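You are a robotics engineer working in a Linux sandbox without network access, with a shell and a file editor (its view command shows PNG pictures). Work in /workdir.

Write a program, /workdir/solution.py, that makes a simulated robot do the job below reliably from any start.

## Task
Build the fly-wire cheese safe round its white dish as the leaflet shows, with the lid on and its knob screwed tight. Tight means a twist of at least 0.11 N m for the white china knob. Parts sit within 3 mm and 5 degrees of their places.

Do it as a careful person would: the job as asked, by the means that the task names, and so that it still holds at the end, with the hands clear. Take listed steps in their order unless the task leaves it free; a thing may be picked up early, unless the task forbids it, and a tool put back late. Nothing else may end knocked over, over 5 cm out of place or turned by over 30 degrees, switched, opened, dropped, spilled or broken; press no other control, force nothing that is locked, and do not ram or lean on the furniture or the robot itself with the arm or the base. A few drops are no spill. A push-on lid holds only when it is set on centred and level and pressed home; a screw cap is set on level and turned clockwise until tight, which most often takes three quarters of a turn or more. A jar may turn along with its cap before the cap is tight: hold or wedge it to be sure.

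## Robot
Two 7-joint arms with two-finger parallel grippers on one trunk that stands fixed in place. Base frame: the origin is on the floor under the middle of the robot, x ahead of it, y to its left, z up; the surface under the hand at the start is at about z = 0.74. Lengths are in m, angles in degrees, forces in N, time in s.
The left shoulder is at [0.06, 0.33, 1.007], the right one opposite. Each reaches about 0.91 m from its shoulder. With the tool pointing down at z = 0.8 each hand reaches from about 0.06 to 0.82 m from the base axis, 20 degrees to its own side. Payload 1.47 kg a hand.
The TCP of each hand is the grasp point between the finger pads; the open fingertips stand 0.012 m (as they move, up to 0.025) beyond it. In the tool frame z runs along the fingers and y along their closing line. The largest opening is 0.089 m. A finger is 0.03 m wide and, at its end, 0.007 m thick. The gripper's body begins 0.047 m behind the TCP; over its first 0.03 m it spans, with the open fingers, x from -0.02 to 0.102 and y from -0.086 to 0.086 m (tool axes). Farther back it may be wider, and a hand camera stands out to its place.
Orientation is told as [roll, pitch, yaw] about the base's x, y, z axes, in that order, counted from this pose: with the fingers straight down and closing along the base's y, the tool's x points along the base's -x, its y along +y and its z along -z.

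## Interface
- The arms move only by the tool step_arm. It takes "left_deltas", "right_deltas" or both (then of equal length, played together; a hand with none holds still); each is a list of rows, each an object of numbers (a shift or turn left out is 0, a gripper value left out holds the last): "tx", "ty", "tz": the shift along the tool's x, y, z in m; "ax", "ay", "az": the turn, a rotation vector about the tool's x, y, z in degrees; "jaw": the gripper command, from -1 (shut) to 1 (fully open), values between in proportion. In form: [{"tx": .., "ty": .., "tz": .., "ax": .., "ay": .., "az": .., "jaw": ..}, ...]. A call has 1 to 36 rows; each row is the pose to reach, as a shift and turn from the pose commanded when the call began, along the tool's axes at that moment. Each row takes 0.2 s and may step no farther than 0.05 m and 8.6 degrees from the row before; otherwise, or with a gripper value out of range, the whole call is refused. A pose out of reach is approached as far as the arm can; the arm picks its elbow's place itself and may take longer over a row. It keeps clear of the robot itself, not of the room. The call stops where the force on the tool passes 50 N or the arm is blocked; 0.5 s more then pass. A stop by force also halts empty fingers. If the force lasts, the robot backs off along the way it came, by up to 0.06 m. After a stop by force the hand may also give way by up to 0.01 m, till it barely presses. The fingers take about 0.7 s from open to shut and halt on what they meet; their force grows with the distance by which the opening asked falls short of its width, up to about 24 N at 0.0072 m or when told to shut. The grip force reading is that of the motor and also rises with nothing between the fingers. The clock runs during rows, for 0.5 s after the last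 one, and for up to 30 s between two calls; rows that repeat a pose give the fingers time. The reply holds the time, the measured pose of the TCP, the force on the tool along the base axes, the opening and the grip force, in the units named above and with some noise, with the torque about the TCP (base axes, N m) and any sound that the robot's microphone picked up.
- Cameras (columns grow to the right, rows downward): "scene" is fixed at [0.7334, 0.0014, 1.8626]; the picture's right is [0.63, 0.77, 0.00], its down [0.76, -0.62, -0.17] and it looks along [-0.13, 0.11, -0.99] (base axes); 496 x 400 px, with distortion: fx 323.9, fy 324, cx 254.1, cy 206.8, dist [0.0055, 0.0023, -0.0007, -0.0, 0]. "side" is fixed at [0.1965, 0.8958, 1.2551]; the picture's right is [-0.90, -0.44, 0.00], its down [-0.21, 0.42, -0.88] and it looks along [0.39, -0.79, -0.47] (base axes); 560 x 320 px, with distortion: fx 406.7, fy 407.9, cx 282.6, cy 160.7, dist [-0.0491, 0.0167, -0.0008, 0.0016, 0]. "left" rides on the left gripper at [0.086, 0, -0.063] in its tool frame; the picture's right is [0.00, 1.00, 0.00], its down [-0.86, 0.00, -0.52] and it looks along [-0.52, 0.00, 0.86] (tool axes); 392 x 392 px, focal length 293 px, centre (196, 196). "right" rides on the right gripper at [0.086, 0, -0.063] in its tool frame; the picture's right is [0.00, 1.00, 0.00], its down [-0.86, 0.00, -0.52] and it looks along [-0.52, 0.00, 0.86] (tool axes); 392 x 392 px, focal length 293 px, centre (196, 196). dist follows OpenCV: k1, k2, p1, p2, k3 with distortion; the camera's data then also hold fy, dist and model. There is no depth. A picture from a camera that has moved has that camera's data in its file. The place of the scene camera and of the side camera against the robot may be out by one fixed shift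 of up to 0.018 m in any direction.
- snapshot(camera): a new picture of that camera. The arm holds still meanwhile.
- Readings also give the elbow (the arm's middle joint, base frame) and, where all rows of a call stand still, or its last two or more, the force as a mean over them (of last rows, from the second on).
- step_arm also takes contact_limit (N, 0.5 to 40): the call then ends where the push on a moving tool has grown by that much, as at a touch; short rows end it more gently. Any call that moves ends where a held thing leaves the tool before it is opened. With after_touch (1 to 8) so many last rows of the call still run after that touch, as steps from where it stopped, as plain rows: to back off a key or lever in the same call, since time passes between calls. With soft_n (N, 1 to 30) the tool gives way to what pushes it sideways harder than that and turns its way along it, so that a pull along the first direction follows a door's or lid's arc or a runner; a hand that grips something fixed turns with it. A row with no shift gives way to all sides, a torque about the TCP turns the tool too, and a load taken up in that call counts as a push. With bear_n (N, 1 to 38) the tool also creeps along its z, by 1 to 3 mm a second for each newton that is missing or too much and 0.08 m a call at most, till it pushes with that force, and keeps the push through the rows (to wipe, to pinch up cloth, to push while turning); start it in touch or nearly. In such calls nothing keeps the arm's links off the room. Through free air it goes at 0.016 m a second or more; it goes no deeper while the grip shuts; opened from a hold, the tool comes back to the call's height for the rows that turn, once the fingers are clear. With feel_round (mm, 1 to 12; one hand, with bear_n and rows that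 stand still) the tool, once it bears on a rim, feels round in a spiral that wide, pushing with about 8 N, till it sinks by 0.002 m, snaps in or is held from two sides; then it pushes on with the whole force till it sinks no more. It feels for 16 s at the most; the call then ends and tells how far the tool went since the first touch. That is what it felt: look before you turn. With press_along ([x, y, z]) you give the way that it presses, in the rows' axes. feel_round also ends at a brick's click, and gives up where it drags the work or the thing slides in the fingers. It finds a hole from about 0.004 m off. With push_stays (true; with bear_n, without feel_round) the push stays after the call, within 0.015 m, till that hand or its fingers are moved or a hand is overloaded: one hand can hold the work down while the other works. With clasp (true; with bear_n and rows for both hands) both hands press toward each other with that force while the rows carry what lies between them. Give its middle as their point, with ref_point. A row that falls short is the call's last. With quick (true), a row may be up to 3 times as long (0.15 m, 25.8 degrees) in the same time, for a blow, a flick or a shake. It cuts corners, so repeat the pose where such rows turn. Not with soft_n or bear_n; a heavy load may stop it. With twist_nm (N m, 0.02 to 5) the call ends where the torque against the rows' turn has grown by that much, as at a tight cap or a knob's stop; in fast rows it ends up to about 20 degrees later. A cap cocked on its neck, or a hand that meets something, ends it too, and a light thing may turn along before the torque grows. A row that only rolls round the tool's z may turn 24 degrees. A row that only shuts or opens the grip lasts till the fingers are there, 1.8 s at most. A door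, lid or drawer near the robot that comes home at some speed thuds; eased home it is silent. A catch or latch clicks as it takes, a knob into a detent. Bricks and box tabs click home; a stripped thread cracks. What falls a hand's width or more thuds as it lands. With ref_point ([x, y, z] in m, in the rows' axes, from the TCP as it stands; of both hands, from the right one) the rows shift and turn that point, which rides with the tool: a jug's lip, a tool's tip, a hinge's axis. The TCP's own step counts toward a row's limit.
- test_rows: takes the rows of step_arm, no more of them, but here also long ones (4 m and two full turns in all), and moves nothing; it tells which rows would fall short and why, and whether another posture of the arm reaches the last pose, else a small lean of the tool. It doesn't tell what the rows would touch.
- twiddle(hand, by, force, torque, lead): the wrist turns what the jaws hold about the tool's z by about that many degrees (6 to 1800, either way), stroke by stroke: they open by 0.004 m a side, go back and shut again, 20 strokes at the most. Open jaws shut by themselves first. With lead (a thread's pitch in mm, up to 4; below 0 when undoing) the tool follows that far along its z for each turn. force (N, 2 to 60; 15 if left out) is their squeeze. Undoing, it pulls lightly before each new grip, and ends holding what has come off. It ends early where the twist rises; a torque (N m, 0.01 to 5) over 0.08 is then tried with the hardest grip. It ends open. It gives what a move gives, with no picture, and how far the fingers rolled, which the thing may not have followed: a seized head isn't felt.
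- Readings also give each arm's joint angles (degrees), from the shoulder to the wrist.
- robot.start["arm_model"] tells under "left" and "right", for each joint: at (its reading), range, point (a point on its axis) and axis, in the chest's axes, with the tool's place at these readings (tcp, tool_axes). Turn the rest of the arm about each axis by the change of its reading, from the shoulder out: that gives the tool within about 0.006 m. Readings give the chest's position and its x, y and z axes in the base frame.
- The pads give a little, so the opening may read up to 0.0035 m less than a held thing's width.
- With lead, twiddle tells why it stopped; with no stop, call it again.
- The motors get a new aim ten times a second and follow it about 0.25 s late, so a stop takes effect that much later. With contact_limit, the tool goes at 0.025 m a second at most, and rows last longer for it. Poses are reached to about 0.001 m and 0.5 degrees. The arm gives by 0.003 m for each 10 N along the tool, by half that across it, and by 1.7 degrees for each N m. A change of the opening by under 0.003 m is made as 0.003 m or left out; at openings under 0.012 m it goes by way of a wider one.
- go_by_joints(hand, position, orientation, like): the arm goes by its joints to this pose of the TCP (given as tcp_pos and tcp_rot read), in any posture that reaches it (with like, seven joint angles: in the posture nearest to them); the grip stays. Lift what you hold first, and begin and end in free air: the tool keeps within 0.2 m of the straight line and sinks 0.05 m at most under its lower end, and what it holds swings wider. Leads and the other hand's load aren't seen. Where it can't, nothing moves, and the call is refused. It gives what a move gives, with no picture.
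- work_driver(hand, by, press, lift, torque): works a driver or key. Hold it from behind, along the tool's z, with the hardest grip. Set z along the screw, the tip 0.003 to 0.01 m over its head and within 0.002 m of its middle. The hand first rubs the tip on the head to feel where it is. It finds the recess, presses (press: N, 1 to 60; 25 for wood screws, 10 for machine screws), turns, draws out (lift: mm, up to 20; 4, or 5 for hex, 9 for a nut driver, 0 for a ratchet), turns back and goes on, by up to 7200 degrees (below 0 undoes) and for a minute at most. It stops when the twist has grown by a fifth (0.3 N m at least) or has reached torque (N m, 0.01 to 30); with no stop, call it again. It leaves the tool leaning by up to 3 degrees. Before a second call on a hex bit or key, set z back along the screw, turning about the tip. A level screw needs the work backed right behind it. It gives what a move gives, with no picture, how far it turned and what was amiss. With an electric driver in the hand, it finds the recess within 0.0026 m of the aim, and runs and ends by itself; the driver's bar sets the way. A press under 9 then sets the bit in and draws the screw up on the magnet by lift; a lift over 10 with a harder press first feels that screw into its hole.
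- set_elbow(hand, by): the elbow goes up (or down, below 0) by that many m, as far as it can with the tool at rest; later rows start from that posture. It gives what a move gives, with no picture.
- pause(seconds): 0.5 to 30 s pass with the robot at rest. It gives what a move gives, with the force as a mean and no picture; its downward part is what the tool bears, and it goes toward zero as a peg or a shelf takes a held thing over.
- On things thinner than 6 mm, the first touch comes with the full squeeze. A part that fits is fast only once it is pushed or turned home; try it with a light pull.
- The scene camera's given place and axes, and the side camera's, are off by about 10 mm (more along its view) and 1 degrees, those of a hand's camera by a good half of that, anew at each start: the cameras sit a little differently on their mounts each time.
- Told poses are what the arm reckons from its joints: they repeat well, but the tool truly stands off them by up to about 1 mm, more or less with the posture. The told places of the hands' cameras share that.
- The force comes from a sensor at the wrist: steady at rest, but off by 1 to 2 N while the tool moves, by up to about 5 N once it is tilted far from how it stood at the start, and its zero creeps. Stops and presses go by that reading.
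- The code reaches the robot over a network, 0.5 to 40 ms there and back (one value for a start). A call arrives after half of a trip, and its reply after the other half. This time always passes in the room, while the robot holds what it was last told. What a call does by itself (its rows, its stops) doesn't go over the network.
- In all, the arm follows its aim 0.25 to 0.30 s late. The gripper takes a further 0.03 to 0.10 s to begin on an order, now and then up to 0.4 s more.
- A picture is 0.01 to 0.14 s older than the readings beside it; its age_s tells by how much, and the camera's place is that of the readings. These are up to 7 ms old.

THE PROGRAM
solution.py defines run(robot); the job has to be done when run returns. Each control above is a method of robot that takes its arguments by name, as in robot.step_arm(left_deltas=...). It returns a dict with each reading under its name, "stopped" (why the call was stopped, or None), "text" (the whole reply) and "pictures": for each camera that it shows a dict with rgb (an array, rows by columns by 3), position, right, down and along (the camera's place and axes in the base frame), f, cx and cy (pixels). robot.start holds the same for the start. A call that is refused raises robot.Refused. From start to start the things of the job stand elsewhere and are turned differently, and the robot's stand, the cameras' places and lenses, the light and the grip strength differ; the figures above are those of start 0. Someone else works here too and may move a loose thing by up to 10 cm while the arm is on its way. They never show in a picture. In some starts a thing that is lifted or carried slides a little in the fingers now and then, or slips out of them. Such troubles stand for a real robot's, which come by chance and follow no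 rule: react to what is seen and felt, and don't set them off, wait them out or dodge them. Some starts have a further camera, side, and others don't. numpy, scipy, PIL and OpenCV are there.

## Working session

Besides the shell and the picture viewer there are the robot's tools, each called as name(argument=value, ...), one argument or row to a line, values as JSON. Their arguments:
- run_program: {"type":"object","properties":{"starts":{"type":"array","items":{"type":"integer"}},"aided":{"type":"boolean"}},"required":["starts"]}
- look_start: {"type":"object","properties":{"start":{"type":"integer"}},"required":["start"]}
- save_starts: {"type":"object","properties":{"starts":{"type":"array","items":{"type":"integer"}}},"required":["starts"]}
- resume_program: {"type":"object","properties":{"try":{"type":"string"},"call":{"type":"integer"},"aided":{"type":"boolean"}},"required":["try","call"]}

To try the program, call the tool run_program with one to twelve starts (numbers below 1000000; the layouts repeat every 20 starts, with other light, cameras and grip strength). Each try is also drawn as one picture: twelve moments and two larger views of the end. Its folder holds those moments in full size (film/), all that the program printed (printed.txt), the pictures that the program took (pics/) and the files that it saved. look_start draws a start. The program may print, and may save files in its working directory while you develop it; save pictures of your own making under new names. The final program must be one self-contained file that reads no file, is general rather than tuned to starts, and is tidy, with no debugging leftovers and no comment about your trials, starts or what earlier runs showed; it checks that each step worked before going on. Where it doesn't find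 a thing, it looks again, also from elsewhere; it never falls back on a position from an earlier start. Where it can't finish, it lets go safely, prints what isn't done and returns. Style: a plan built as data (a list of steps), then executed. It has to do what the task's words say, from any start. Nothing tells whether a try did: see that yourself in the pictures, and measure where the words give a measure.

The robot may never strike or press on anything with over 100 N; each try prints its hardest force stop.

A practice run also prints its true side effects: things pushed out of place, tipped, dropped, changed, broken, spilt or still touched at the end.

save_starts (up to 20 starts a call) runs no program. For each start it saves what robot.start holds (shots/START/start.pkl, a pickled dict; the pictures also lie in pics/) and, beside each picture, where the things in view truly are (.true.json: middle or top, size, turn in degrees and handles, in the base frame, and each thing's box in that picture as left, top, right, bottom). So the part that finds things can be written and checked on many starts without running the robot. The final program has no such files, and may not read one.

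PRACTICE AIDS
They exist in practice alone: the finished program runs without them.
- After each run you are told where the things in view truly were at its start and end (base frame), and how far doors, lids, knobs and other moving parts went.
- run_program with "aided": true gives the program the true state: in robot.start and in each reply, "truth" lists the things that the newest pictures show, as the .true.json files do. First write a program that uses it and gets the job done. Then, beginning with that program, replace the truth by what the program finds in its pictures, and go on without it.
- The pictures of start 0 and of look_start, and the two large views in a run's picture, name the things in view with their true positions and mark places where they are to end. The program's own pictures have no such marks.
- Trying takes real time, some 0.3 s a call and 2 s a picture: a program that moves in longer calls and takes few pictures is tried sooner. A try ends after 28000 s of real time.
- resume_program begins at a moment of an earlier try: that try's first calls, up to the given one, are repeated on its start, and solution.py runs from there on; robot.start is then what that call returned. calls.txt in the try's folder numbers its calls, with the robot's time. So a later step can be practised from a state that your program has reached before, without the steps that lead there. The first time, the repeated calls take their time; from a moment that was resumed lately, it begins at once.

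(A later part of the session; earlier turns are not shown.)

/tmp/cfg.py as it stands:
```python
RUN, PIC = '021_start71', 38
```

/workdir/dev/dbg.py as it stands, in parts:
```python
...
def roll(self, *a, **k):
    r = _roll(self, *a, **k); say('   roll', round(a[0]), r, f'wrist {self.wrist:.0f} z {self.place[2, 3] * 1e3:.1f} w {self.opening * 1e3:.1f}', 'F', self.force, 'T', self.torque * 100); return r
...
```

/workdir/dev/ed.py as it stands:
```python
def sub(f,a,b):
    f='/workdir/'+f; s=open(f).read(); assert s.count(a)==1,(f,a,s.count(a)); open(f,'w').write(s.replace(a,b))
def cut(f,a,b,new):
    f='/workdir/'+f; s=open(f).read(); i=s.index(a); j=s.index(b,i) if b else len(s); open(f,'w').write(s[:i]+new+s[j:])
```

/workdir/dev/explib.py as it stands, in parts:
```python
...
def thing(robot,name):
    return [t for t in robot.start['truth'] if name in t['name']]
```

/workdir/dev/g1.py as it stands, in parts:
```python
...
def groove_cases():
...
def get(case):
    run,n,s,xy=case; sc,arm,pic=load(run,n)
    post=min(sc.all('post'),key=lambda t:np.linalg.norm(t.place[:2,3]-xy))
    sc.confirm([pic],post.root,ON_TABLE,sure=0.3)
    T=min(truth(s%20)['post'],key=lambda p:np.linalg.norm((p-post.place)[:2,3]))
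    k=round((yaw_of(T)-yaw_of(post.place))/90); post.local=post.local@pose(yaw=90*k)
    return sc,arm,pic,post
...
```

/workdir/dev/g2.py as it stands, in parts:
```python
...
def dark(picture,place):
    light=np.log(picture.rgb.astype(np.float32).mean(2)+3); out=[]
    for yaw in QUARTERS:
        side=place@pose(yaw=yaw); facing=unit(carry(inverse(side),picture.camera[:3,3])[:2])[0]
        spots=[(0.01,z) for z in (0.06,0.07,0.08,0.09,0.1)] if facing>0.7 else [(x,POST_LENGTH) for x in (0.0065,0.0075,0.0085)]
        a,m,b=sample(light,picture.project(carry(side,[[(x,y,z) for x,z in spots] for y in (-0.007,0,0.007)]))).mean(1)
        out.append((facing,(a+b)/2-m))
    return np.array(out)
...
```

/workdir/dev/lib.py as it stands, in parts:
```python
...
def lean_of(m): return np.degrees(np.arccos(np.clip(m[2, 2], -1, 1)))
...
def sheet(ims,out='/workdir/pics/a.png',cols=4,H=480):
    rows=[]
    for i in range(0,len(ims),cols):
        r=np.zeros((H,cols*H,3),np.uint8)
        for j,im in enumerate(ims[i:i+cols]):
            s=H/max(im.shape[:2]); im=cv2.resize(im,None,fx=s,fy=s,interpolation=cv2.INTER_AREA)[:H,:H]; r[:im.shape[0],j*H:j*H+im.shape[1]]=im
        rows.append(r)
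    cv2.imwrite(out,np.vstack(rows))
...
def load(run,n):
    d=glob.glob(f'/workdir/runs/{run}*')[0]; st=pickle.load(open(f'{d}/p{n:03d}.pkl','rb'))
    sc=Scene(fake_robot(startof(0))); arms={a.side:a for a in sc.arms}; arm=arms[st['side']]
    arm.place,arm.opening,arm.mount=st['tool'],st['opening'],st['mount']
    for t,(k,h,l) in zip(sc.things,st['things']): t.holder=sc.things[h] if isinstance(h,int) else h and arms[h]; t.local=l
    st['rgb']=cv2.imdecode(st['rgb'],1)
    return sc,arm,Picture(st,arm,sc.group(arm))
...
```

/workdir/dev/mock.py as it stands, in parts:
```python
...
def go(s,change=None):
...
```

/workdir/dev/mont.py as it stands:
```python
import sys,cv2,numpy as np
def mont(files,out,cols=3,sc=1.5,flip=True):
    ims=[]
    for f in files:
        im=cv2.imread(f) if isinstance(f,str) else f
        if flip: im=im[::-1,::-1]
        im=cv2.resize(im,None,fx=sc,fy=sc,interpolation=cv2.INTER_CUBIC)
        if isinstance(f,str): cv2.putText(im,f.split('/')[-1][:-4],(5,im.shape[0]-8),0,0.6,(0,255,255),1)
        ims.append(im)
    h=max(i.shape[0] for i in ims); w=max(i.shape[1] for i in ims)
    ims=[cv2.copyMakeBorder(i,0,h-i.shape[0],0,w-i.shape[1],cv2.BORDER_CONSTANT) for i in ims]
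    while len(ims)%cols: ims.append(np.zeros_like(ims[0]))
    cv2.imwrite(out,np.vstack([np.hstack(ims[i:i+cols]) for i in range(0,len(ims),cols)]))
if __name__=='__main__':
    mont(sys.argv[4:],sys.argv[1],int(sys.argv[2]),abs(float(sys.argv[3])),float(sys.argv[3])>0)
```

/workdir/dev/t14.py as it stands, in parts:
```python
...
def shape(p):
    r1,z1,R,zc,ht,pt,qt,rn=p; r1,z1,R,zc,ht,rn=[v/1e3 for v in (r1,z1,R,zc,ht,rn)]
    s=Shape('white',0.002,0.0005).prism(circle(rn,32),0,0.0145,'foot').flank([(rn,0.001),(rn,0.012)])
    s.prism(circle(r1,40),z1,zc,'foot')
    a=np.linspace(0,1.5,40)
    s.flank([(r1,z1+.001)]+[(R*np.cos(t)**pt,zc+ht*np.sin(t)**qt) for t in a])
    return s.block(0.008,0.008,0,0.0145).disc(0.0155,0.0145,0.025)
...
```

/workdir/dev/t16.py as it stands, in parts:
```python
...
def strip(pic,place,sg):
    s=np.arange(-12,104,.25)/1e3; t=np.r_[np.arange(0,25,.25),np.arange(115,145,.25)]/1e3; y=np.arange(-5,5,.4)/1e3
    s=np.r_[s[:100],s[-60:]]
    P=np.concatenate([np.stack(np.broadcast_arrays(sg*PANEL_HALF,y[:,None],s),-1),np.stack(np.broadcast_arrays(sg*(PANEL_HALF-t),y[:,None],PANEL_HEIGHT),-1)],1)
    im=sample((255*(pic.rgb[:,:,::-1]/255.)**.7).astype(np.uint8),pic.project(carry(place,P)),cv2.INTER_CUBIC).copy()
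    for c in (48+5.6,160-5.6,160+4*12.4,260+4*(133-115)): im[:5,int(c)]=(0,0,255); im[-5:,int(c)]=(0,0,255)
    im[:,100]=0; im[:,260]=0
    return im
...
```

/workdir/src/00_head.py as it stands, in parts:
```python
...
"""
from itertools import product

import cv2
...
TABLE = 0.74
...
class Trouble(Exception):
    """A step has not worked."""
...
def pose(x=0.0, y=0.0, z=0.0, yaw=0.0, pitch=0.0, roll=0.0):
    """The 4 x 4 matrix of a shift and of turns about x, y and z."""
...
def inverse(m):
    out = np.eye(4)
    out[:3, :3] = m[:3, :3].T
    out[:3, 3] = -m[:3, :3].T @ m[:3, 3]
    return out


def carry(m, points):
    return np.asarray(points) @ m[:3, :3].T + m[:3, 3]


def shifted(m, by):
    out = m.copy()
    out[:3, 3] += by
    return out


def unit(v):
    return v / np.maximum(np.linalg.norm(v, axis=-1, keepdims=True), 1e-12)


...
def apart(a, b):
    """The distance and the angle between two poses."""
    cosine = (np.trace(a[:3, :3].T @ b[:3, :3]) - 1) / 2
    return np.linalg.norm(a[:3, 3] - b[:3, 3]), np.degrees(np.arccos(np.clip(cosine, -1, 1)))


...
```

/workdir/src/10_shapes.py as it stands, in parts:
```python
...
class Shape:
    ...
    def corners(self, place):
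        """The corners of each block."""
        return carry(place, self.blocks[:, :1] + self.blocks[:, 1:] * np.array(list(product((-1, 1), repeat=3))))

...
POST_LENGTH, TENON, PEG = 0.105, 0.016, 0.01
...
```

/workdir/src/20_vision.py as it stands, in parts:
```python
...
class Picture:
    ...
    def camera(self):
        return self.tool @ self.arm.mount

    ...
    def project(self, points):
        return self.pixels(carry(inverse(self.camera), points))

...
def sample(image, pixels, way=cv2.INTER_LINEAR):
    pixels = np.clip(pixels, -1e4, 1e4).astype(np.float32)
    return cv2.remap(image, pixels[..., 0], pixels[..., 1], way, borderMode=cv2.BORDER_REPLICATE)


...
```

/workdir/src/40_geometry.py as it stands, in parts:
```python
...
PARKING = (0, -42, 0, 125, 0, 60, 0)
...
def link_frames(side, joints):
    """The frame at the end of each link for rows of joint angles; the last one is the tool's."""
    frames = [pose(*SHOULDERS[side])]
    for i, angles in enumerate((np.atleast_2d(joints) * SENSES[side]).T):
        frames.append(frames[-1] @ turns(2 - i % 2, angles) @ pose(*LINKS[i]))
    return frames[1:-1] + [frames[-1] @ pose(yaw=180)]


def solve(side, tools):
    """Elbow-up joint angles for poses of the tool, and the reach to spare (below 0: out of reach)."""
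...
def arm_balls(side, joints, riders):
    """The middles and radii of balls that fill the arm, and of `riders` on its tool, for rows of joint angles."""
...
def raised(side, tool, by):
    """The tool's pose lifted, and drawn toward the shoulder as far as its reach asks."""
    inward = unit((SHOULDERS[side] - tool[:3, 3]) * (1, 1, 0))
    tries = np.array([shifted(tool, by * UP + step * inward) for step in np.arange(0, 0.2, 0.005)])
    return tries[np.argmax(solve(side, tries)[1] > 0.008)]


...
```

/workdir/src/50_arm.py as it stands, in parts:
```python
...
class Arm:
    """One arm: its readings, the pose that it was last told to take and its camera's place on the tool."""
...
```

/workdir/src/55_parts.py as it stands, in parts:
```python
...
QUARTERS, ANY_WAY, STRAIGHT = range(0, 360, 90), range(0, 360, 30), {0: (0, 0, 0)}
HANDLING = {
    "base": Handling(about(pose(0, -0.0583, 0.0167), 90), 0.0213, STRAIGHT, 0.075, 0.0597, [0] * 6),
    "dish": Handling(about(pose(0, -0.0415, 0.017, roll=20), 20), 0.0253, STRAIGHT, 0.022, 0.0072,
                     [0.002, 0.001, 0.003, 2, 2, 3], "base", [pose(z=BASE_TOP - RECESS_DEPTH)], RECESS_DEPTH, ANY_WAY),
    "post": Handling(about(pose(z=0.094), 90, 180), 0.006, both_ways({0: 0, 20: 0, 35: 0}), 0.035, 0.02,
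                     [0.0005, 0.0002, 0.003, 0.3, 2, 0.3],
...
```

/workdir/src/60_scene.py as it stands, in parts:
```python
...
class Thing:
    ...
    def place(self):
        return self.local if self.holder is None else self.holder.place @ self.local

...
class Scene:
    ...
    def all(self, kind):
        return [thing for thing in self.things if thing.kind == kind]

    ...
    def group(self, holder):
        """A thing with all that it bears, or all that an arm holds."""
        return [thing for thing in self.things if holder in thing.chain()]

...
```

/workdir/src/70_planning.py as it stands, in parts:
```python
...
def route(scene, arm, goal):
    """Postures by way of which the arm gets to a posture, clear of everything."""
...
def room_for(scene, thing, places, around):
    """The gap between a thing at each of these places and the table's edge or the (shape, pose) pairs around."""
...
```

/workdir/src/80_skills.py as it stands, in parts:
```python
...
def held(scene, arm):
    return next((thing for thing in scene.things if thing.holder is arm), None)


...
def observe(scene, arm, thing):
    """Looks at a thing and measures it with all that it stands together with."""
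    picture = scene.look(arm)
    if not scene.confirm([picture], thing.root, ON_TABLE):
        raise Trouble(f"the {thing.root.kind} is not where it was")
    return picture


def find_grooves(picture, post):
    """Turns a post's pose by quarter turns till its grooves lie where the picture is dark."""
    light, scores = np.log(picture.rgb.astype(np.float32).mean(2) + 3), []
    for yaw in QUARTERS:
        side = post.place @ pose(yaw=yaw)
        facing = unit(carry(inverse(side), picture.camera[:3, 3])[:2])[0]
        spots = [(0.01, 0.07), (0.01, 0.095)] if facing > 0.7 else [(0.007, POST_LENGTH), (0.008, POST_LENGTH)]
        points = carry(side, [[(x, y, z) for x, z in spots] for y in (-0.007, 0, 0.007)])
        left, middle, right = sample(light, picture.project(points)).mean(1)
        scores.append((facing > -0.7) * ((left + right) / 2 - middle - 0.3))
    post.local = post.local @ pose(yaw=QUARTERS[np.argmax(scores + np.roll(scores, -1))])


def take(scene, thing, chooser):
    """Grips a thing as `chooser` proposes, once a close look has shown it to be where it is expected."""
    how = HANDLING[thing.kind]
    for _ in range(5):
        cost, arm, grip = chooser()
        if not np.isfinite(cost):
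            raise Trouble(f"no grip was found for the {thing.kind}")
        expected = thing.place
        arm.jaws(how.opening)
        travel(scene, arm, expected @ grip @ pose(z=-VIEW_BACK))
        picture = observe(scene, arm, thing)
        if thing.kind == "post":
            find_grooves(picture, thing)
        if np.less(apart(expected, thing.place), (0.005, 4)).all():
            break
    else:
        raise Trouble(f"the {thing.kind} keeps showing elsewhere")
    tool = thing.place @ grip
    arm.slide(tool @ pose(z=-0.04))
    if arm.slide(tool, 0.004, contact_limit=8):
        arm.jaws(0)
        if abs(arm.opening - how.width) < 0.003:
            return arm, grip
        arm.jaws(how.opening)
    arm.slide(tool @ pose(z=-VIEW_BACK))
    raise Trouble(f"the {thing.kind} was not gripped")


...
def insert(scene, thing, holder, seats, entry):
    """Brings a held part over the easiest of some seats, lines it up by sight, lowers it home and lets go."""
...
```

View /workdir/pics/a.png

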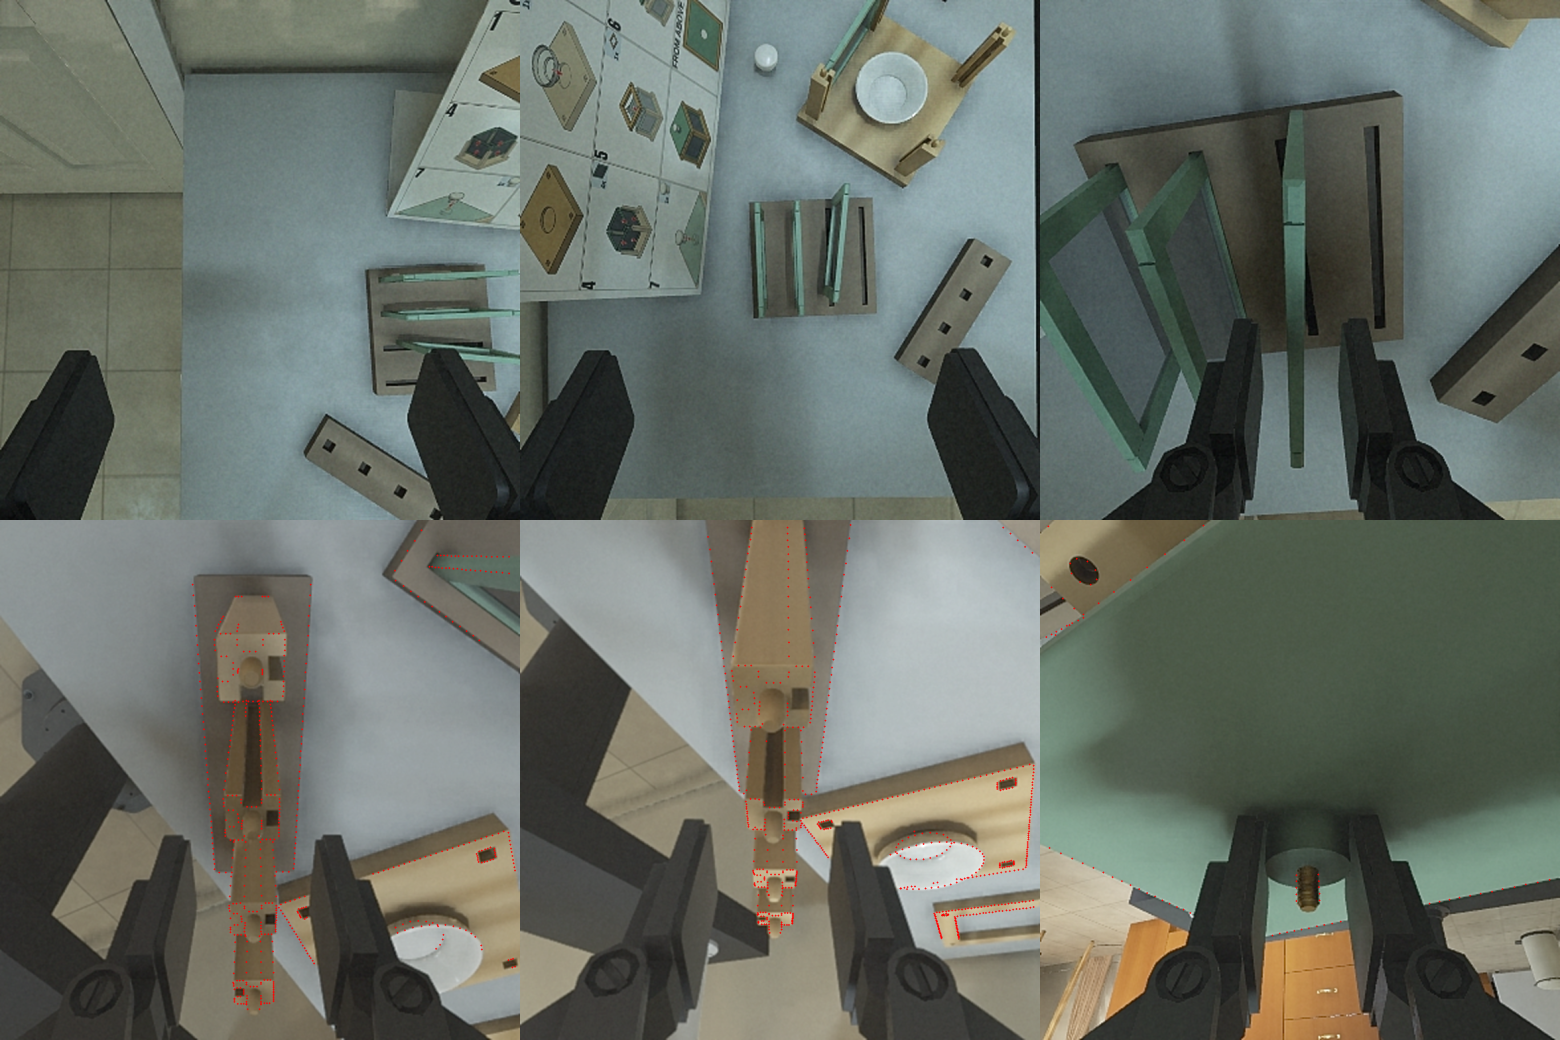

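```bash
cd /workdir/dev; cat g1.py g2.py | head -60; cat restore.py exp.sh; cat expH.py | head -30
```

```text
from lib import *
import re,os
def groove_cases():
    out=[]
    for d in sorted(glob.glob('/workdir/runs/0[12]*_start*')):
        if not os.path.exists(d+'/log.txt') or not os.path.exists(d+'/p001.pkl') or int(d.split('/')[-1][:3])<18: continue
        L=open(d+'/log.txt').read().split('\n'); s=int(d.split('start')[-1]); last=None
        for l in L:
            m=re.match(r'\d+ +p(\d+) post_rack',l)
            if m: last=int(m.group(1))
            m=re.match(r'\d+ +take post .* at \[ *([-\d.]+) +([-\d.]+) *\]',l)
            if m and last: out.append((d.split('/')[-1],last,s,np.array([float(m.group(1)),float(m.group(2))])*1e-3)); last=None
    return out
def get(case):
    run,n,s,xy=case; sc,arm,pic=load(run,n)
    post=min(sc.all('post'),key=lambda t:np.linalg.norm(t.place[:2,3]-xy))
    sc.confirm([pic],post.root,ON_TABLE,sure=0.3)
    T=min(truth(s%20)['post'],key=lambda p:np.linalg.norm((p-post.place)[:2,3]))
    k=round((yaw_of(T)-yaw_of(post.place))/90); post.local=post.local@pose(yaw=90*k)
    return sc,arm,pic,post
if __name__=='__main__':
    C=groove_cases(); print(len(C)); ims=[]
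    for c in [c for c in C if c[0] in ('021_start67','021_start71','021_start66')]:
        sc,arm,pic,post=get(c); px=pic.project(post.shape.corners(post.place)[0]); top=pic.project(carry(post.place,[0,0,POST_LENGTH]))
        M=np.array([[4,0,200-4*top[0]],[0,4,300-4*top[1]]],float); ims.append(cv2.warpAffine(pic.rgb[:,:,::-1],M,(400,400),flags=cv2.INTER_CUBIC))
    sheet(ims,H=330)
from g1 import *
def dark(picture,place):
    light=np.log(picture.rgb.astype(np.float32).mean(2)+3); out=[]
    for yaw in QUARTERS:
        side=place@pose(yaw=yaw); facing=unit(carry(inverse(side),picture.camera[:3,3])[:2])[0]
        spots=[(0.01,z) for z in (0.06,0.07,0.08,0.09,0.1)] if facing>0.7 else [(x,POST_LENGTH) for x in (0.0065,0.0075,0.0085)]
        a,m,b=sample(light,picture.project(carry(side,[[(x,y,z) for x,z in spots] for y in (-0.007,0,0.007)]))).mean(1)
        out.append((facing,(a+b)/2-m))
    return np.array(out)
R=[]
for c in groove_cases():
    sc,arm,pic,post=get(c)
    if post.holder.kind!='post_rack': continue
    d=dark(pic,post.place); f=d[:,0].argmax()
    g=[k for k in ((f+1)%4,(f+3)%4) if k<2][0]
    R.append((f<2,d[f,1],d[g,1],d[(g+2)%4,1],c[0],c[1]))
A=np.array([r[:4] for r in R],float)
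np.set_printoptions(precision=2)
print('front groove',np.sort(A[A[:,0]==1,1])[[0,1,2,3,10,-1]],'front plain',np.sort(A[A[:,0]==0,1])[[0,10,-4,-3,-2,-1]])
print('notch',np.sort(A[:,2])[[0,1,2,3,10,-1]],'plain',np.sort(A[:,3])[[0,10,-4,-3,-2,-1]],'diff',np.sort(A[:,2]-A[:,3])[:6])
print(sorted(R,key=lambda r:r[2]-r[3])[:3])
def restore(robot, run, n):
    """The scene as it was at picture n of a run."""
    import glob
    d = glob.glob(f'/workdir/runs/{run}*')[0]; sc = Scene(robot); arms = {a.side: a for a in sc.arms}
    for k in range(7, n + 1):
        st = pickle.load(open(f'{d}/p{k:03d}.pkl', 'rb')); arms[st['side']].mount = st['mount']
    for t, (k, h, l) in zip(sc.things, st['things']):
        t.holder = sc.things[h] if isinstance(h, int) else h and arms[h]; t.local = l
        how = HANDLING.get(t.kind)
        if how and isinstance(t.holder, Thing) and t.holder.kind == how.holder:
            t.seat = int(np.argmin([apart(s, l)[0] for s in how.seats]))
        if t.kind in KIT: sc.homes[t] = pose(*t.place[:2, 3], TABLE, yaw_of(t.place))
    S = pickle.load(open('/workdir/dev/scenes.pkl', 'rb'))[int(d.split('start')[-1]) % 20]
    for k, p in S['places'].items(): sc.homes[sc.one(k)] = p
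    sc.table, sc.wall, sc.calibrated = S['table'], S['wall'], True; turn_parking_outward(sc)
    return sc
#!/bin/bash
# exp.sh experiment run pic
cd /workdir; echo "RUN, PIC = '$2', $3" > /tmp/cfg.py; dev/build.sh dev/dbg.py dev/restore.py /tmp/cfg.py dev/$1.py; grep snapshot runs/$2/calls.txt | sed -n "$3p"
def run(robot):
    arm = Arm(robot, "left"); np.set_printoptions(precision=1, suppress=True, linewidth=200)
    home = arm.place.copy(); arm.aim = home
    long = unit(home[:3, 0] * (1, 1, 0)); across = home[:3, 1]
    print('long', long, 'across', across, home[:3, 3] * 1e3)
    for dx, dy in [(0, 0), (1.5, 0), (-1.5, 0), (0, 1.5), (0, -1.5), (3, 0), (-3, 0)]:
        at = shifted(home, (dx * long + dy * across) * 1e-3)
        arm.slide(at); arm.rest(); f0, t0 = arm.force, arm.torque
        ok = arm.slide(shifted(at, -0.009 * UP), 0.002, contact_limit=3)
        z = (arm.place - at)[2, 3] * 1e3
        arm.rest(); f, t = arm.force - f0, arm.torque - t0
        print(dx, dy, ok, f"z {z:.1f} F", np.array([f @ long, f @ across, f[2]]), 'T mNm', np.array([t @ long, t @ across, t[2]]) * 1e3, (arm.stopped or '')[:200])
        arm.slide(at, 0.004)
    cv2.imwrite('end.png', arm.snapshot()['rgb'][:, :, ::-1])
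```

```bash
cd /workdir/dev; cat > g3.py <<'E'
from g1 import *
def both(picture,place):
    light=np.log(picture.rgb.astype(np.float32).mean(2)+3); out=[]
    for yaw in QUARTERS:
        side=place@pose(yaw=yaw); eye=unit(carry(inverse(side),picture.camera[:3,3])-(0,0,POST_LENGTH)); r=[eye[0]]
        for spots in ([(0.01,0.07),(0.01,0.095)],[(0.007,POST_LENGTH),(0.008,POST_LENGTH)]):
            a,m,b=sample(light,picture.project(carry(side,[[(x,y,z) for x,z in spots] for y in (-0.007,0,0.007)]))).mean(1); r.append((a+b)/2-m)
        out.append(r)
    return np.array(out)
np.set_printoptions(precision=2)
if __name__=='__main__':
  for n in (14,15,16,17):
    sc,arm,pic,post=get(('025_start108',n,108,np.array([.517,.172]))); print(n,180-lean_of(pic.tool),both(pic,post.place).ravel()); l=post.local; find_grooves(pic,post); print(apart(l,post.local))
  R=[]
  for c in groove_cases()+[('025_start108',n,108,np.array([.517,.172])) for n in (14,15,16,17,18)]:
    sc,arm,pic,post=get(c)
    if post.holder.kind=='post_rack': R.append((c,both(pic,post.place)))
  pickle.dump(R,open('g3.pkl','wb'))
E
python3 g3.py; python3 - <<'E'
import pickle,numpy as np
np.set_printoptions(precision=2,suppress=True,linewidth=170)
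R=pickle.load(open('/workdir/dev/g3.pkl','rb')); A=np.array([r[1] for r in R]); print(len(A))
G=A[:,:2].reshape(-1,3); P=A[:,2:].reshape(-1,3)
for lo,hi in [(-1,-.6),(-.6,-.45),(-.45,-.3),(-.3,-.1),(-.1,.1),(.1,.3),(.3,.45),(.45,.6),(.6,1)]:
    for nm,X in (('groove',G),('plain',P)):
        x=X[(X[:,0]>lo)&(X[:,0]<=hi)]
        if len(x): print(lo,hi,nm,len(x),'side',np.percentile(x[:,1],[0,5,50,95,100]),'top',np.percentile(x[:,2],[0,5,50,95,100]))
E
```

```text
14 0.1414213203376562 [-0.25  0.22  0.75  0.01 -0.07  0.91  0.25  0.04  0.09 -0.01 -0.    0.  ]
(np.float64(0.0), np.float64(0.0))
15 19.899999999999977 [-0.64 -0.05  0.11  0.02 -0.14  0.75  0.64  0.01 -0.02 -0.02  0.13  0.04]
(np.float64(0.0), np.float64(0.0))
16 0.10000000000019327 [-0.25  0.23  0.77  0.   -0.07  0.93  0.25  0.04  0.09 -0.   -0.01 -0.02]
(np.float64(0.0), np.float64(0.0))
17 19.799999999999983 [-0.63 -0.06  0.09  0.02 -0.14  0.76  0.63  0.02 -0.02 -0.02  0.12  0.04]
(np.float64(0.0), np.float64(0.0))
219
-1 -0.6 groove 43 side [-0.42 -0.35 -0.17  0.04  0.09] top [-0.2  -0.14  0.06  0.42  0.6 ]
-1 -0.6 plain 46 side [-0.01  0.07  0.43  0.7   0.77] top [-0.25 -0.17  0.47  0.71  0.73]
-0.6 -0.45 groove 87 side [-0.43 -0.35 -0.2  -0.03  0.05] top [-0.23 -0.11  0.02  0.32  0.4 ]
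-0.6 -0.45 plain 38 side [-0.08 -0.04  0.07  0.25  0.28] top [-0.32 -0.17  0.01  0.22  0.29]
-0.45 -0.3 plain 1 side [-0.24 -0.24 -0.24 -0.24 -0.24] top [0.48 0.48 0.48 0.48 0.48]
-0.3 -0.1 groove 3 side [0.17 0.17 0.22 0.23 0.23] top [0.71 0.71 0.75 0.77 0.77]
-0.3 -0.1 plain 1 side [-0.16 -0.16 -0.16 -0.16 -0.16] top [0.35 0.35 0.35 0.35 0.35]
-0.1 0.1 groove 219 side [-0.55 -0.25 -0.07  0.17  0.28] top [0.41 0.61 0.81 1.24 1.53]
-0.1 0.1 plain 219 side [-0.15 -0.08  0.02  0.16  0.37] top [-0.07 -0.03  0.01  0.06  0.11]
0.1 0.3 groove 1 side [0.56 0.56 0.56 0.56 0.56] top [0.56 0.56 0.56 0.56 0.56]
0.1 0.3 plain 3 side [0.03 0.03 0.04 0.04 0.04] top [0.09 0.09 0.09 0.11 0.11]
0.3 0.45 groove 1 side [0.54 0.54 0.54 0.54 0.54] top [0.65 0.65 0.65 0.65 0.65]
0.45 0.6 groove 38 side [0.51 0.54 0.64 0.76 0.85] top [0.33 0.4  0.67 0.86 0.93]
0.45 0.6 plain 87 side [-0.08 -0.05 -0.01  0.07  0.14] top [-0.1  -0.04  0.04  0.18  0.28]
0.6 1 groove 46 side [0.37 0.56 0.72 0.83 0.86] top [0.32 0.49 0.74 0.88 0.97]
0.6 1 plain 43 side [-0.04 -0.04 -0.01  0.08  0.12] top [-0.05 -0.04  0.07  0.17  0.22]
```

```bash
cd /workdir/dev; python3 - <<'E'
from g3 import *
ims=[]
for n in (14,15,16,17):
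    sc,arm,pic,post=get(('025_start108',n,108,np.array([.491,.125]))); print(n,both(pic,post.place).ravel()); l=post.local; find_grooves(pic,post); print(apart(l,post.local)); post.local=l
    top=pic.project(carry(post.place,[0,0,POST_LENGTH])); M=np.array([[4,0,200-4*top[0]],[0,4,300-4*top[1]]],float); ims.append(cv2.warpAffine(pic.rgb[:,:,::-1],M,(400,400),flags=cv2.INTER_CUBIC))
sheet(ims,H=330)
R=pickle.load(open('g3.pkl','rb'))
print([(r[0][:2],r[1][k]) for r in R for k in (2,3) if r[1][k,2]>.3 and r[1][k,0]>-.62][:8])
E
```

```text
14 [ 0.01 -0.14  0.93  0.59  0.65  0.57 -0.01  0.05  0.02 -0.59  0.04  0.02]
(np.float64(0.0), np.float64(0.0))
15 [ 0.02  0.18  1.29  0.83  0.18  0.88 -0.02  0.19 -0.01 -0.83  0.38  0.38]
(np.float64(0.0), np.float64(90.00000000000001))
16 [ 0.   -0.19  0.9   0.59  0.64  0.53 -0.    0.06 -0.01 -0.59 -0.    0.15]
(np.float64(0.0), np.float64(0.0))
17 [ 0.02  0.17  1.26  0.83  0.24  0.89 -0.02  0.21  0.01 -0.83  0.36  0.43]
(np.float64(0.0), np.float64(90.00000000000001))
[(('024_start87', 20), array([-0.32, -0.24,  0.48])), (('025_start107', 20), array([-0.27, -0.16,  0.35]))]
```

View /workdir/pics/a.png

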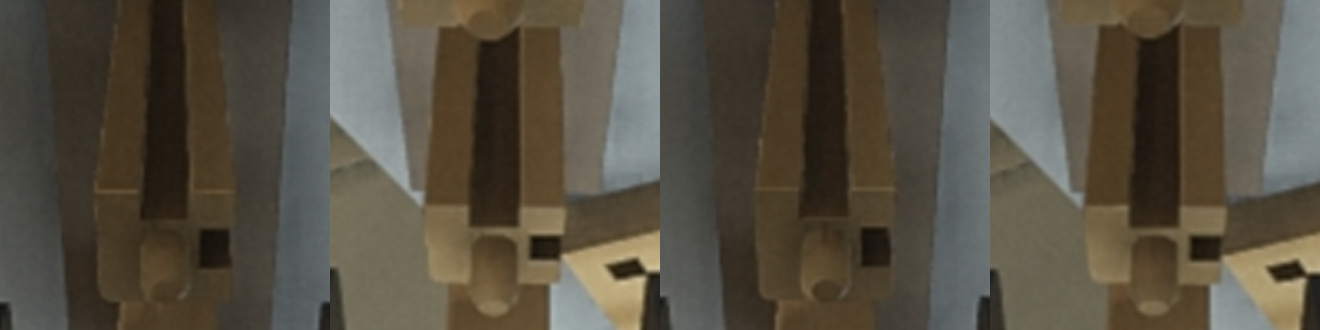

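```bash
cd /workdir; python3 - <<'E'
import sys; sys.path.insert(0,'dev')
from ed import *
cut('src/80_skills.py','def find_grooves(','def take(','''def find_grooves(pictures, post):
    """Turns a post's pose by quarter turns till its grooves lie where the pictures are dark."""
    scores = np.zeros(4)
    for picture, i in product(pictures, range(4)):
        side = post.place @ pose(0, 0, POST_LENGTH, QUARTERS[i])
        facing = unit(carry(inverse(side), picture.camera[:3, 3])[:2])[0]
        spots = [(0.01, -0.007), (0.01, -0.003)] if facing > 0.7 else [(0.007, 0), (0.008, 0)]
        points = carry(side, [[(x, y, z) for x, z in spots] for y in (-0.007, 0, 0.007)])
        light = np.log(picture.rgb.astype(np.float32).mean(2) + 3)
        left, middle, right = sample(light, picture.project(points)).mean(1)
        scores[i] += (facing > -0.7) * ((left + right) / 2 - middle - 0.3)
    post.local = post.local @ pose(yaw=QUARTERS[np.argmax(scores + np.roll(scores, -1))])


''')
sub('src/80_skills.py','''    how = HANDLING[thing.kind]
    for _ in range(5):
''','''    how, pictures = HANDLING[thing.kind], []
    for _ in range(5):
''')
sub('src/80_skills.py','''        picture = observe(scene, arm, thing)
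        if thing.kind == "post":
            find_grooves(picture, thing)
''','''        pictures.append(observe(scene, arm, thing))
        if thing.kind == "post":
            find_grooves(pictures, thing)
''')
E
cd dev; cat > g4.py <<'E'
from g1 import *
R=[]
for c in groove_cases()+[('025_start108',n,108,np.array([.491,.125])) for n in (14,15,16,17,18)]:
  for n in (c[1],c[1]-1):
    sc,arm,pic=load(c[0],n)
    if sc.group(arm) or abs(arm.opening-.035)>.003 or np.linalg.norm(arm.place[:2,3]-c[3])>.045: continue
    sc,arm,pic,post=get((c[0],n,*c[2:]))
    if post.holder.kind!='post_rack': continue
    light=np.log(pic.rgb.astype(np.float32).mean(2)+3)
    for i in range(4):
        side=post.place@pose(0,0,POST_LENGTH,90*i); f=unit(carry(inverse(side),pic.camera[:3,3])[:2])[0]
        if f>.7:
            r=[i<2]
            for spots in ([(0.01,-.007),(0.01,-.003)],[(0.01,-.01),(0.01,-.005)],[(0.01,-.012),(0.01,-.008),(0.01,-.004)]):
                a,m,b=sample(light,pic.project(carry(side,[[(x,y,z) for x,z in spots] for y in (-0.007,0,0.007)]))).mean(1); r.append((a+b)/2-m)
            R.append(r)
    l=post.local; find_grooves([pic],post)
    if apart(l,post.local)[1]>1: print('WRONG',c,n)
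A=np.array(R,float); print(len(A)); np.set_printoptions(precision=2)
for k in (1,2,3): print(np.sort(A[A[:,0]==1,k])[:5],np.sort(A[A[:,0]==0,k])[-5:])
E
python3 g4.py
```

```text
361
[0.47 0.5  0.51 0.51 0.52] [0.08 0.08 0.14 0.14 0.15]
[0.47 0.5  0.51 0.52 0.53] [0.09 0.11 0.14 0.15 0.15]
[0.48 0.51 0.52 0.52 0.52] [0.09 0.09 0.13 0.13 0.15]
```

```bash
cd /workdir/dev; cat > hi.py <<'E'
from mock import *
import lib,mock
H=[]
_sw=Arm.swing
_drive=lib.drive
def drive(scene,arm,joints):
    t=held(scene,arm)
    if t and np.abs(arm.joints-joints).max()>1:
        way=[arm.joints]+lib.route(scene,arm,joints); q=np.concatenate([np.linspace(a,b,15) for a,b in zip(way,way[1:])])
        P=link_frames(arm.side,q)[-1]@t.local; low=min(0,t.shape.corners(np.eye(4))[...,2].min())
        H.append(f"{t.kind[:2]}{len(way)-1}:{(P[:,2,3].max()+low-TABLE)*100:.0f}"+('!' if (P[:,0,3]-scene.table[0][0]).min()<0.02 else ''))
    _drive(scene,arm,joints)
lib.drive=drive
import io,contextlib
for s in map(int,sys.argv[1:]):
    H.clear()
    with contextlib.redirect_stdout(io.StringIO()) as f: go(s)
    print(s,*H,f.getvalue().split('gap')[-1].strip(),'FAIL' in f.getvalue() or '',flush=True)
E
export OMP_NUM_THREADS=1; (python3 hi.py 0 1 2 3 4 5 > /tmp/m1.txt 2>&1 &  python3 hi.py 6 7 8 9 10 11 > /tmp/m2.txt 2>&1; wait); cat /tmp/m1.txt /tmp/m2.txt
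```

```text
0 di2:44 po3:22 po3:39 po2:39 po3:26 pa3:22 pa2:34 pa2:28 pa2:28 fr2:23 li2:46 kn2:29 6 n56 22s 
1 di2:44 po2:42 po3:39 po2:39 po2:8 pa2:28 pa3:22 pa2:34 pa2:28 fr2:23 li2:22 kn2:46 6 n56 19s 
2 di2:44 po2:20 po2:26 po2:39 po2:8 pa3:22 pa3:22 pa2:16 pa2:28 fr2:23 li2:40 kn2:29 6 n56 17s 
3 di2:34 po2:42 po2:39 po2:39 po2:8 pa3:22 pa3:28 pa2:28 pa2:28 fr2:47 li2:22 kn2:29 6 n56 23s 
4 di2:40 po3:39 po3:20 po2:20 po2:14 pa2:16 pa3:34 pa2:22 pa2:28 fr2:23 li2:22 kn2:41 6 n54 22s 
5 di2:40 po2:39 po2:39 po2:39 po2:8 pa3:34 pa2:34 pa2:22 pa2:41 fr2:41 li2:34 kn2:17 kn2:35 6 n58 23s 
6 di3:34 po2:42 po2:32 po2:39 po2:8 pa2:22 pa2:34 pa2:22 pa2:28 fr2:47 li2:22 kn2:29 6 n53 20s 
7 di2:44 po3:20 po2:26 po2:39 po2:8 pa2:22 pa3:22 pa2:34 pa2:28 fr2:35 li2:23 kn2:29 6 n59 17s 
8 di2:34 po2:20 po2:8 po2:14 po2:8 pa2:22 pa3:28 pa2:34 pa2:34 fr2:23 li2:22 kn2:17 kn2:41 6 n63 16s 
9 di2:44 po2:39 po2:39 po3:39 po2:8 pa3:22 pa3:22 pa2:34 pa2:28 fr2:23 li2:22 kn2:29 6 n57 22s 
10 di2:34 po2:42 po2:39 po3:20 po2:14 pa3:22 pa3:22 pa2:28 pa2:22 fr2:23 li2:22 kn2:11 kn2:29 6 n59 23s 
11 kn2:29 di2:40 po2:32 po2:39 po2:39 po2:8 pa3:22 pa2:28 pa2:22 pa2:28 fr2:23 li2:34 kn2:29 6 n61 24s 
```

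```bash
cd /workdir; cp -r src src_ctx8a; grep -n "def route" -A45 src/70_planning.py
```

```text
73:def route(scene, arm, goal):
74-    """Postures by way of which the arm gets to a posture, clear of everything."""
75-    obstacles, riders = scene.obstacles(arm), scene.riders(arm)
76-    ends = np.array([arm.joints, goal])
77-    tools = link_frames(arm.side, ends)[-1]
78-    end_gaps = obstacles.gaps(*arm_balls(arm.side, ends, riders))
79-    legs = {}
80-
81-    def leg(a, b):
82-        if (a.tobytes(), b.tobytes()) not in legs:
83-            joints = np.linspace(a, b, 3 + int((np.abs(b - a) * (1, 1, 1, 1, 0.5, 0.5, 0.3)).max() / 1.5))
84-            gaps = obstacles.gaps(*arm_balls(arm.side, joints, riders))
85-            off = np.linalg.norm(link_frames(arm.side, joints)[-1][:, None, :3, 3] - tools[:, :3, 3], axis=2)
86-            wanted = np.minimum(0.04, (end_gaps + 0.3 * off).min(1))
87-            clear = (gaps > np.minimum(0.008, (end_gaps - 0.002 + 0.1 * off).min(1))).all()
88-            legs[a.tobytes(), b.tobytes()] = 1 + 200 * np.maximum(wanted - gaps, 0).max() if clear else np.inf
89-        return legs[a.tobytes(), b.tobytes()]
90-
91-    def above(tool):
92-        rises = [height - tool[2, 3] for height in (0.88, 0.94, 1.0, 1.06, 1.12, 1.18) if height > tool[2, 3] + 0.02]
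93-        postures = [solve(arm.side, raised(arm.side, tool, rise)) for rise in rises]
94-        return [[]] + [[joints[0]] for joints, spare in postures if spare[0] > 0]
95-
96-    best_cost, best = np.inf, None
97-    for aside in ((0, 0, 0), (-0.04, 0, 0), (0, 0.04, 0), (0, -0.04, 0), (0.04, 0, 0)):
98-        choices = product(([], [np.array(PARKING, float)]), *(above(shifted(tool, aside)) for tool in tools))
99-        for way in sorted((up + middle + down + [ends[1]] for middle, up, down in choices), key=len):
100-            cost = len(way)
101-            for a, b in zip([ends[0]] + way, way):
102-                cost += leg(a, b) - 1 if cost < best_cost else 0
103-            if cost < best_cost:
104-                best_cost, best = cost, way
105-        if best is not None:
106-            return best
107-    raise Trouble(f"no clear way was found for the {arm.side} arm")
108-
109-
110-def room_for(scene, thing, places, around):
111-    """The gap between a thing at each of these places and the table's edge or the (shape, pose) pairs around."""
112-    hx, hy, _ = thing.shape.corners(np.eye(4)).max((0, 1))
113-    footprint = np.array(list(product(spread(-hx, hx, 0.02), spread(-hy, hy, 0.02), [0.008])))
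114-    points = footprint @ places[:, :3, :3].transpose(0, 2, 1) + places[:, None, :3, 3]
115-    edge = np.minimum(points[..., :2] - scene.table[0], scene.table[1] - points[..., :2]).min((1, 2))
116-    return np.minimum(Obstacles(around).gaps(points, 0.0), edge + 0.005)
117-
118-
```

```bash
cd /workdir; python3 - <<'E'
import sys; sys.path.insert(0,'dev')
from ed import *
cut('src/70_planning.py','def route(','def room_for(','''def route(scene, arm, goal):
    """Postures by way of which the arm gets to a posture, clear of everything and, with a load, low."""
    obstacles, riders, loaded = scene.obstacles(arm), scene.riders(arm), bool(scene.group(arm))
    ends = np.array([arm.joints, goal])
    tools = link_frames(arm.side, ends)[-1]
    end_gaps = obstacles.gaps(*arm_balls(arm.side, ends, riders))

    @cache
    def crowding(a, b):
        joints = np.linspace(a, b, 3 + int((np.abs(np.subtract(b, a)) * (1, 1, 1, 1, 0.5, 0.5, 0.3)).max() / 1.5))
        gaps = obstacles.gaps(*arm_balls(arm.side, joints, riders))
        off = np.linalg.norm(link_frames(arm.side, joints)[-1][:, None, :3, 3] - tools[:, :3, 3], axis=2)
        wanted = np.minimum(0.04, (end_gaps + 0.3 * off).min(1))
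        clear = (gaps > np.minimum(0.008, (end_gaps - 0.002 + 0.1 * off).min(1))).all()
        return 200 * np.maximum(wanted - gaps, 0).max() if clear else np.inf

    def length(way):
        points = link_frames(arm.side, way)[-1][:, :3, 3]
        heights = (points[1:, 2] + points[:-1, 2]) / 2 - TABLE
        return len(way) + loaded * 100 * np.linalg.norm(np.diff(points, axis=0), axis=1) @ heights

    def above(tool):
        rises = (np.arange(0.82, 1.2, 0.025) if loaded else np.arange(0.88, 1.2, 0.06)) - tool[2, 3]
        postures = [solve(arm.side, raised(arm.side, tool, rise)) for rise in rises[rises > 0.02]]
        return [[]] + [[tuple(joints[0])] for joints, spare in postures if spare[0] > 0]

    best_cost, best = np.inf, None
    for aside in ((0, 0, 0), (-0.04, 0, 0), (0, 0.04, 0), (0, -0.04, 0), (0.04, 0, 0)):
        choices = product(([], [PARKING]), *(above(shifted(tool, aside)) for tool in tools))
        ways = [[tuple(ends[0]), *up, *middle, *down, tuple(ends[1])] for middle, up, down in choices]
        for cost, way in sorted(zip(map(length, ways), ways), key=lambda option: option[0]):
            for a, b in zip(way, way[1:]):
                cost += crowding(a, b) if cost < best_cost else 0
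            if cost < best_cost:
                best_cost, best = cost, way
        if best is not None:
            return np.array(best[1:])
    raise Trouble(f"no clear way was found for the {arm.side} arm")


''')
sub('src/00_head.py','from itertools import product\n','from functools import cache\nfrom itertools import product\n')
sub('dev/hi.py','[arm.joints]+lib.route(scene,arm,joints)','[arm.joints]+list(lib.route(scene,arm,joints))')
E
cd dev; export OMP_NUM_THREADS=1; (python3 hi.py 0 1 2 3 4 5 > /tmp/m1.txt 2>&1 &  python3 hi.py 6 7 8 9 10 11 > /tmp/m2.txt 2>&1; wait); cat /tmp/m1.txt /tmp/m2.txt
```

```text
0 di3:16 po1:7 po2:16 po3:21 po1:5 pa2:18 pa2:20 pa3:20 pa3:18 fr2:19 li3:24 kn2:25 6 n55 32s 
1 di3:16 po3:19 po3:17 po2:21 po1:5 pa2:20 pa3:20 pa1:15 pa2:20 fr2:19 li2:19 kn2:20 3 n56 30s 
2 di3:16 po2:14 po2:9 po1:5 po2:9 pa2:18 pa3:20 pa1:15 pa2:23 fr2:20 li2:19 kn2:25 3 n54 25s 
3 di3:16 po2:9 po1:6 po2:21 po2:6 pa3:18 pa3:20 pa2:20 pa2:23 fr2:20 li2:20 kn2:25 6 n56 31s 
4 di3:17 po3:15 po3:17 po1:7 po1:5 pa2:16 pa3:19 pa2:18 pa2:20 fr2:20 li2:21 kn2:20 6 n53 30s 
5 di3:16 po3:19 po3:19 po2:19 po2:9 pa2:18 pa3:20 pa2:20 pa3:20 fr2:19 li3:24 kn2:10 kn3:23 6 n64 36s 
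6 di3:17 po3:9 po1:6 po2:21 po2:6 pa2:20 pa3:20 pa2:18 pa2:20 fr2:28 li2:20 kn2:25 6 n54 29s 
7 di3:17 po2:19 po2:14 po2:21 po2:6 pa2:18 pa3:23 pa3:18 pa2:20 fr2:30 li2:23 kn2:25 6 n60 28s 
8 di3:16 po2:9 po1:5 po2:11 po2:6 pa2:20 pa3:23 pa2:15 pa3:20 fr2:19 li2:20 kn2:10 kn2:20 5 n64 27s 
9 di3:16 po3:19 po2:21 po1:5 po2:6 pa3:20 pa3:20 pa2:20 pa2:20 fr2:20 li2:20 kn2:25 6 n57 32s 
10 di3:16 po3:19 po3:21 po3:19 po2:9 pa3:20 pa2:18 pa2:23 pa2:23 fr2:20 li2:19 kn2:10 kn3:23 6 n62 35s 
11 kn3:8 di3:17 po3:21 po1:5 po2:21 po2:9 pa3:20 pa2:23 pa2:20 pa3:20 fr2:19 li2:24 kn2:25 6 n64 35s 
```

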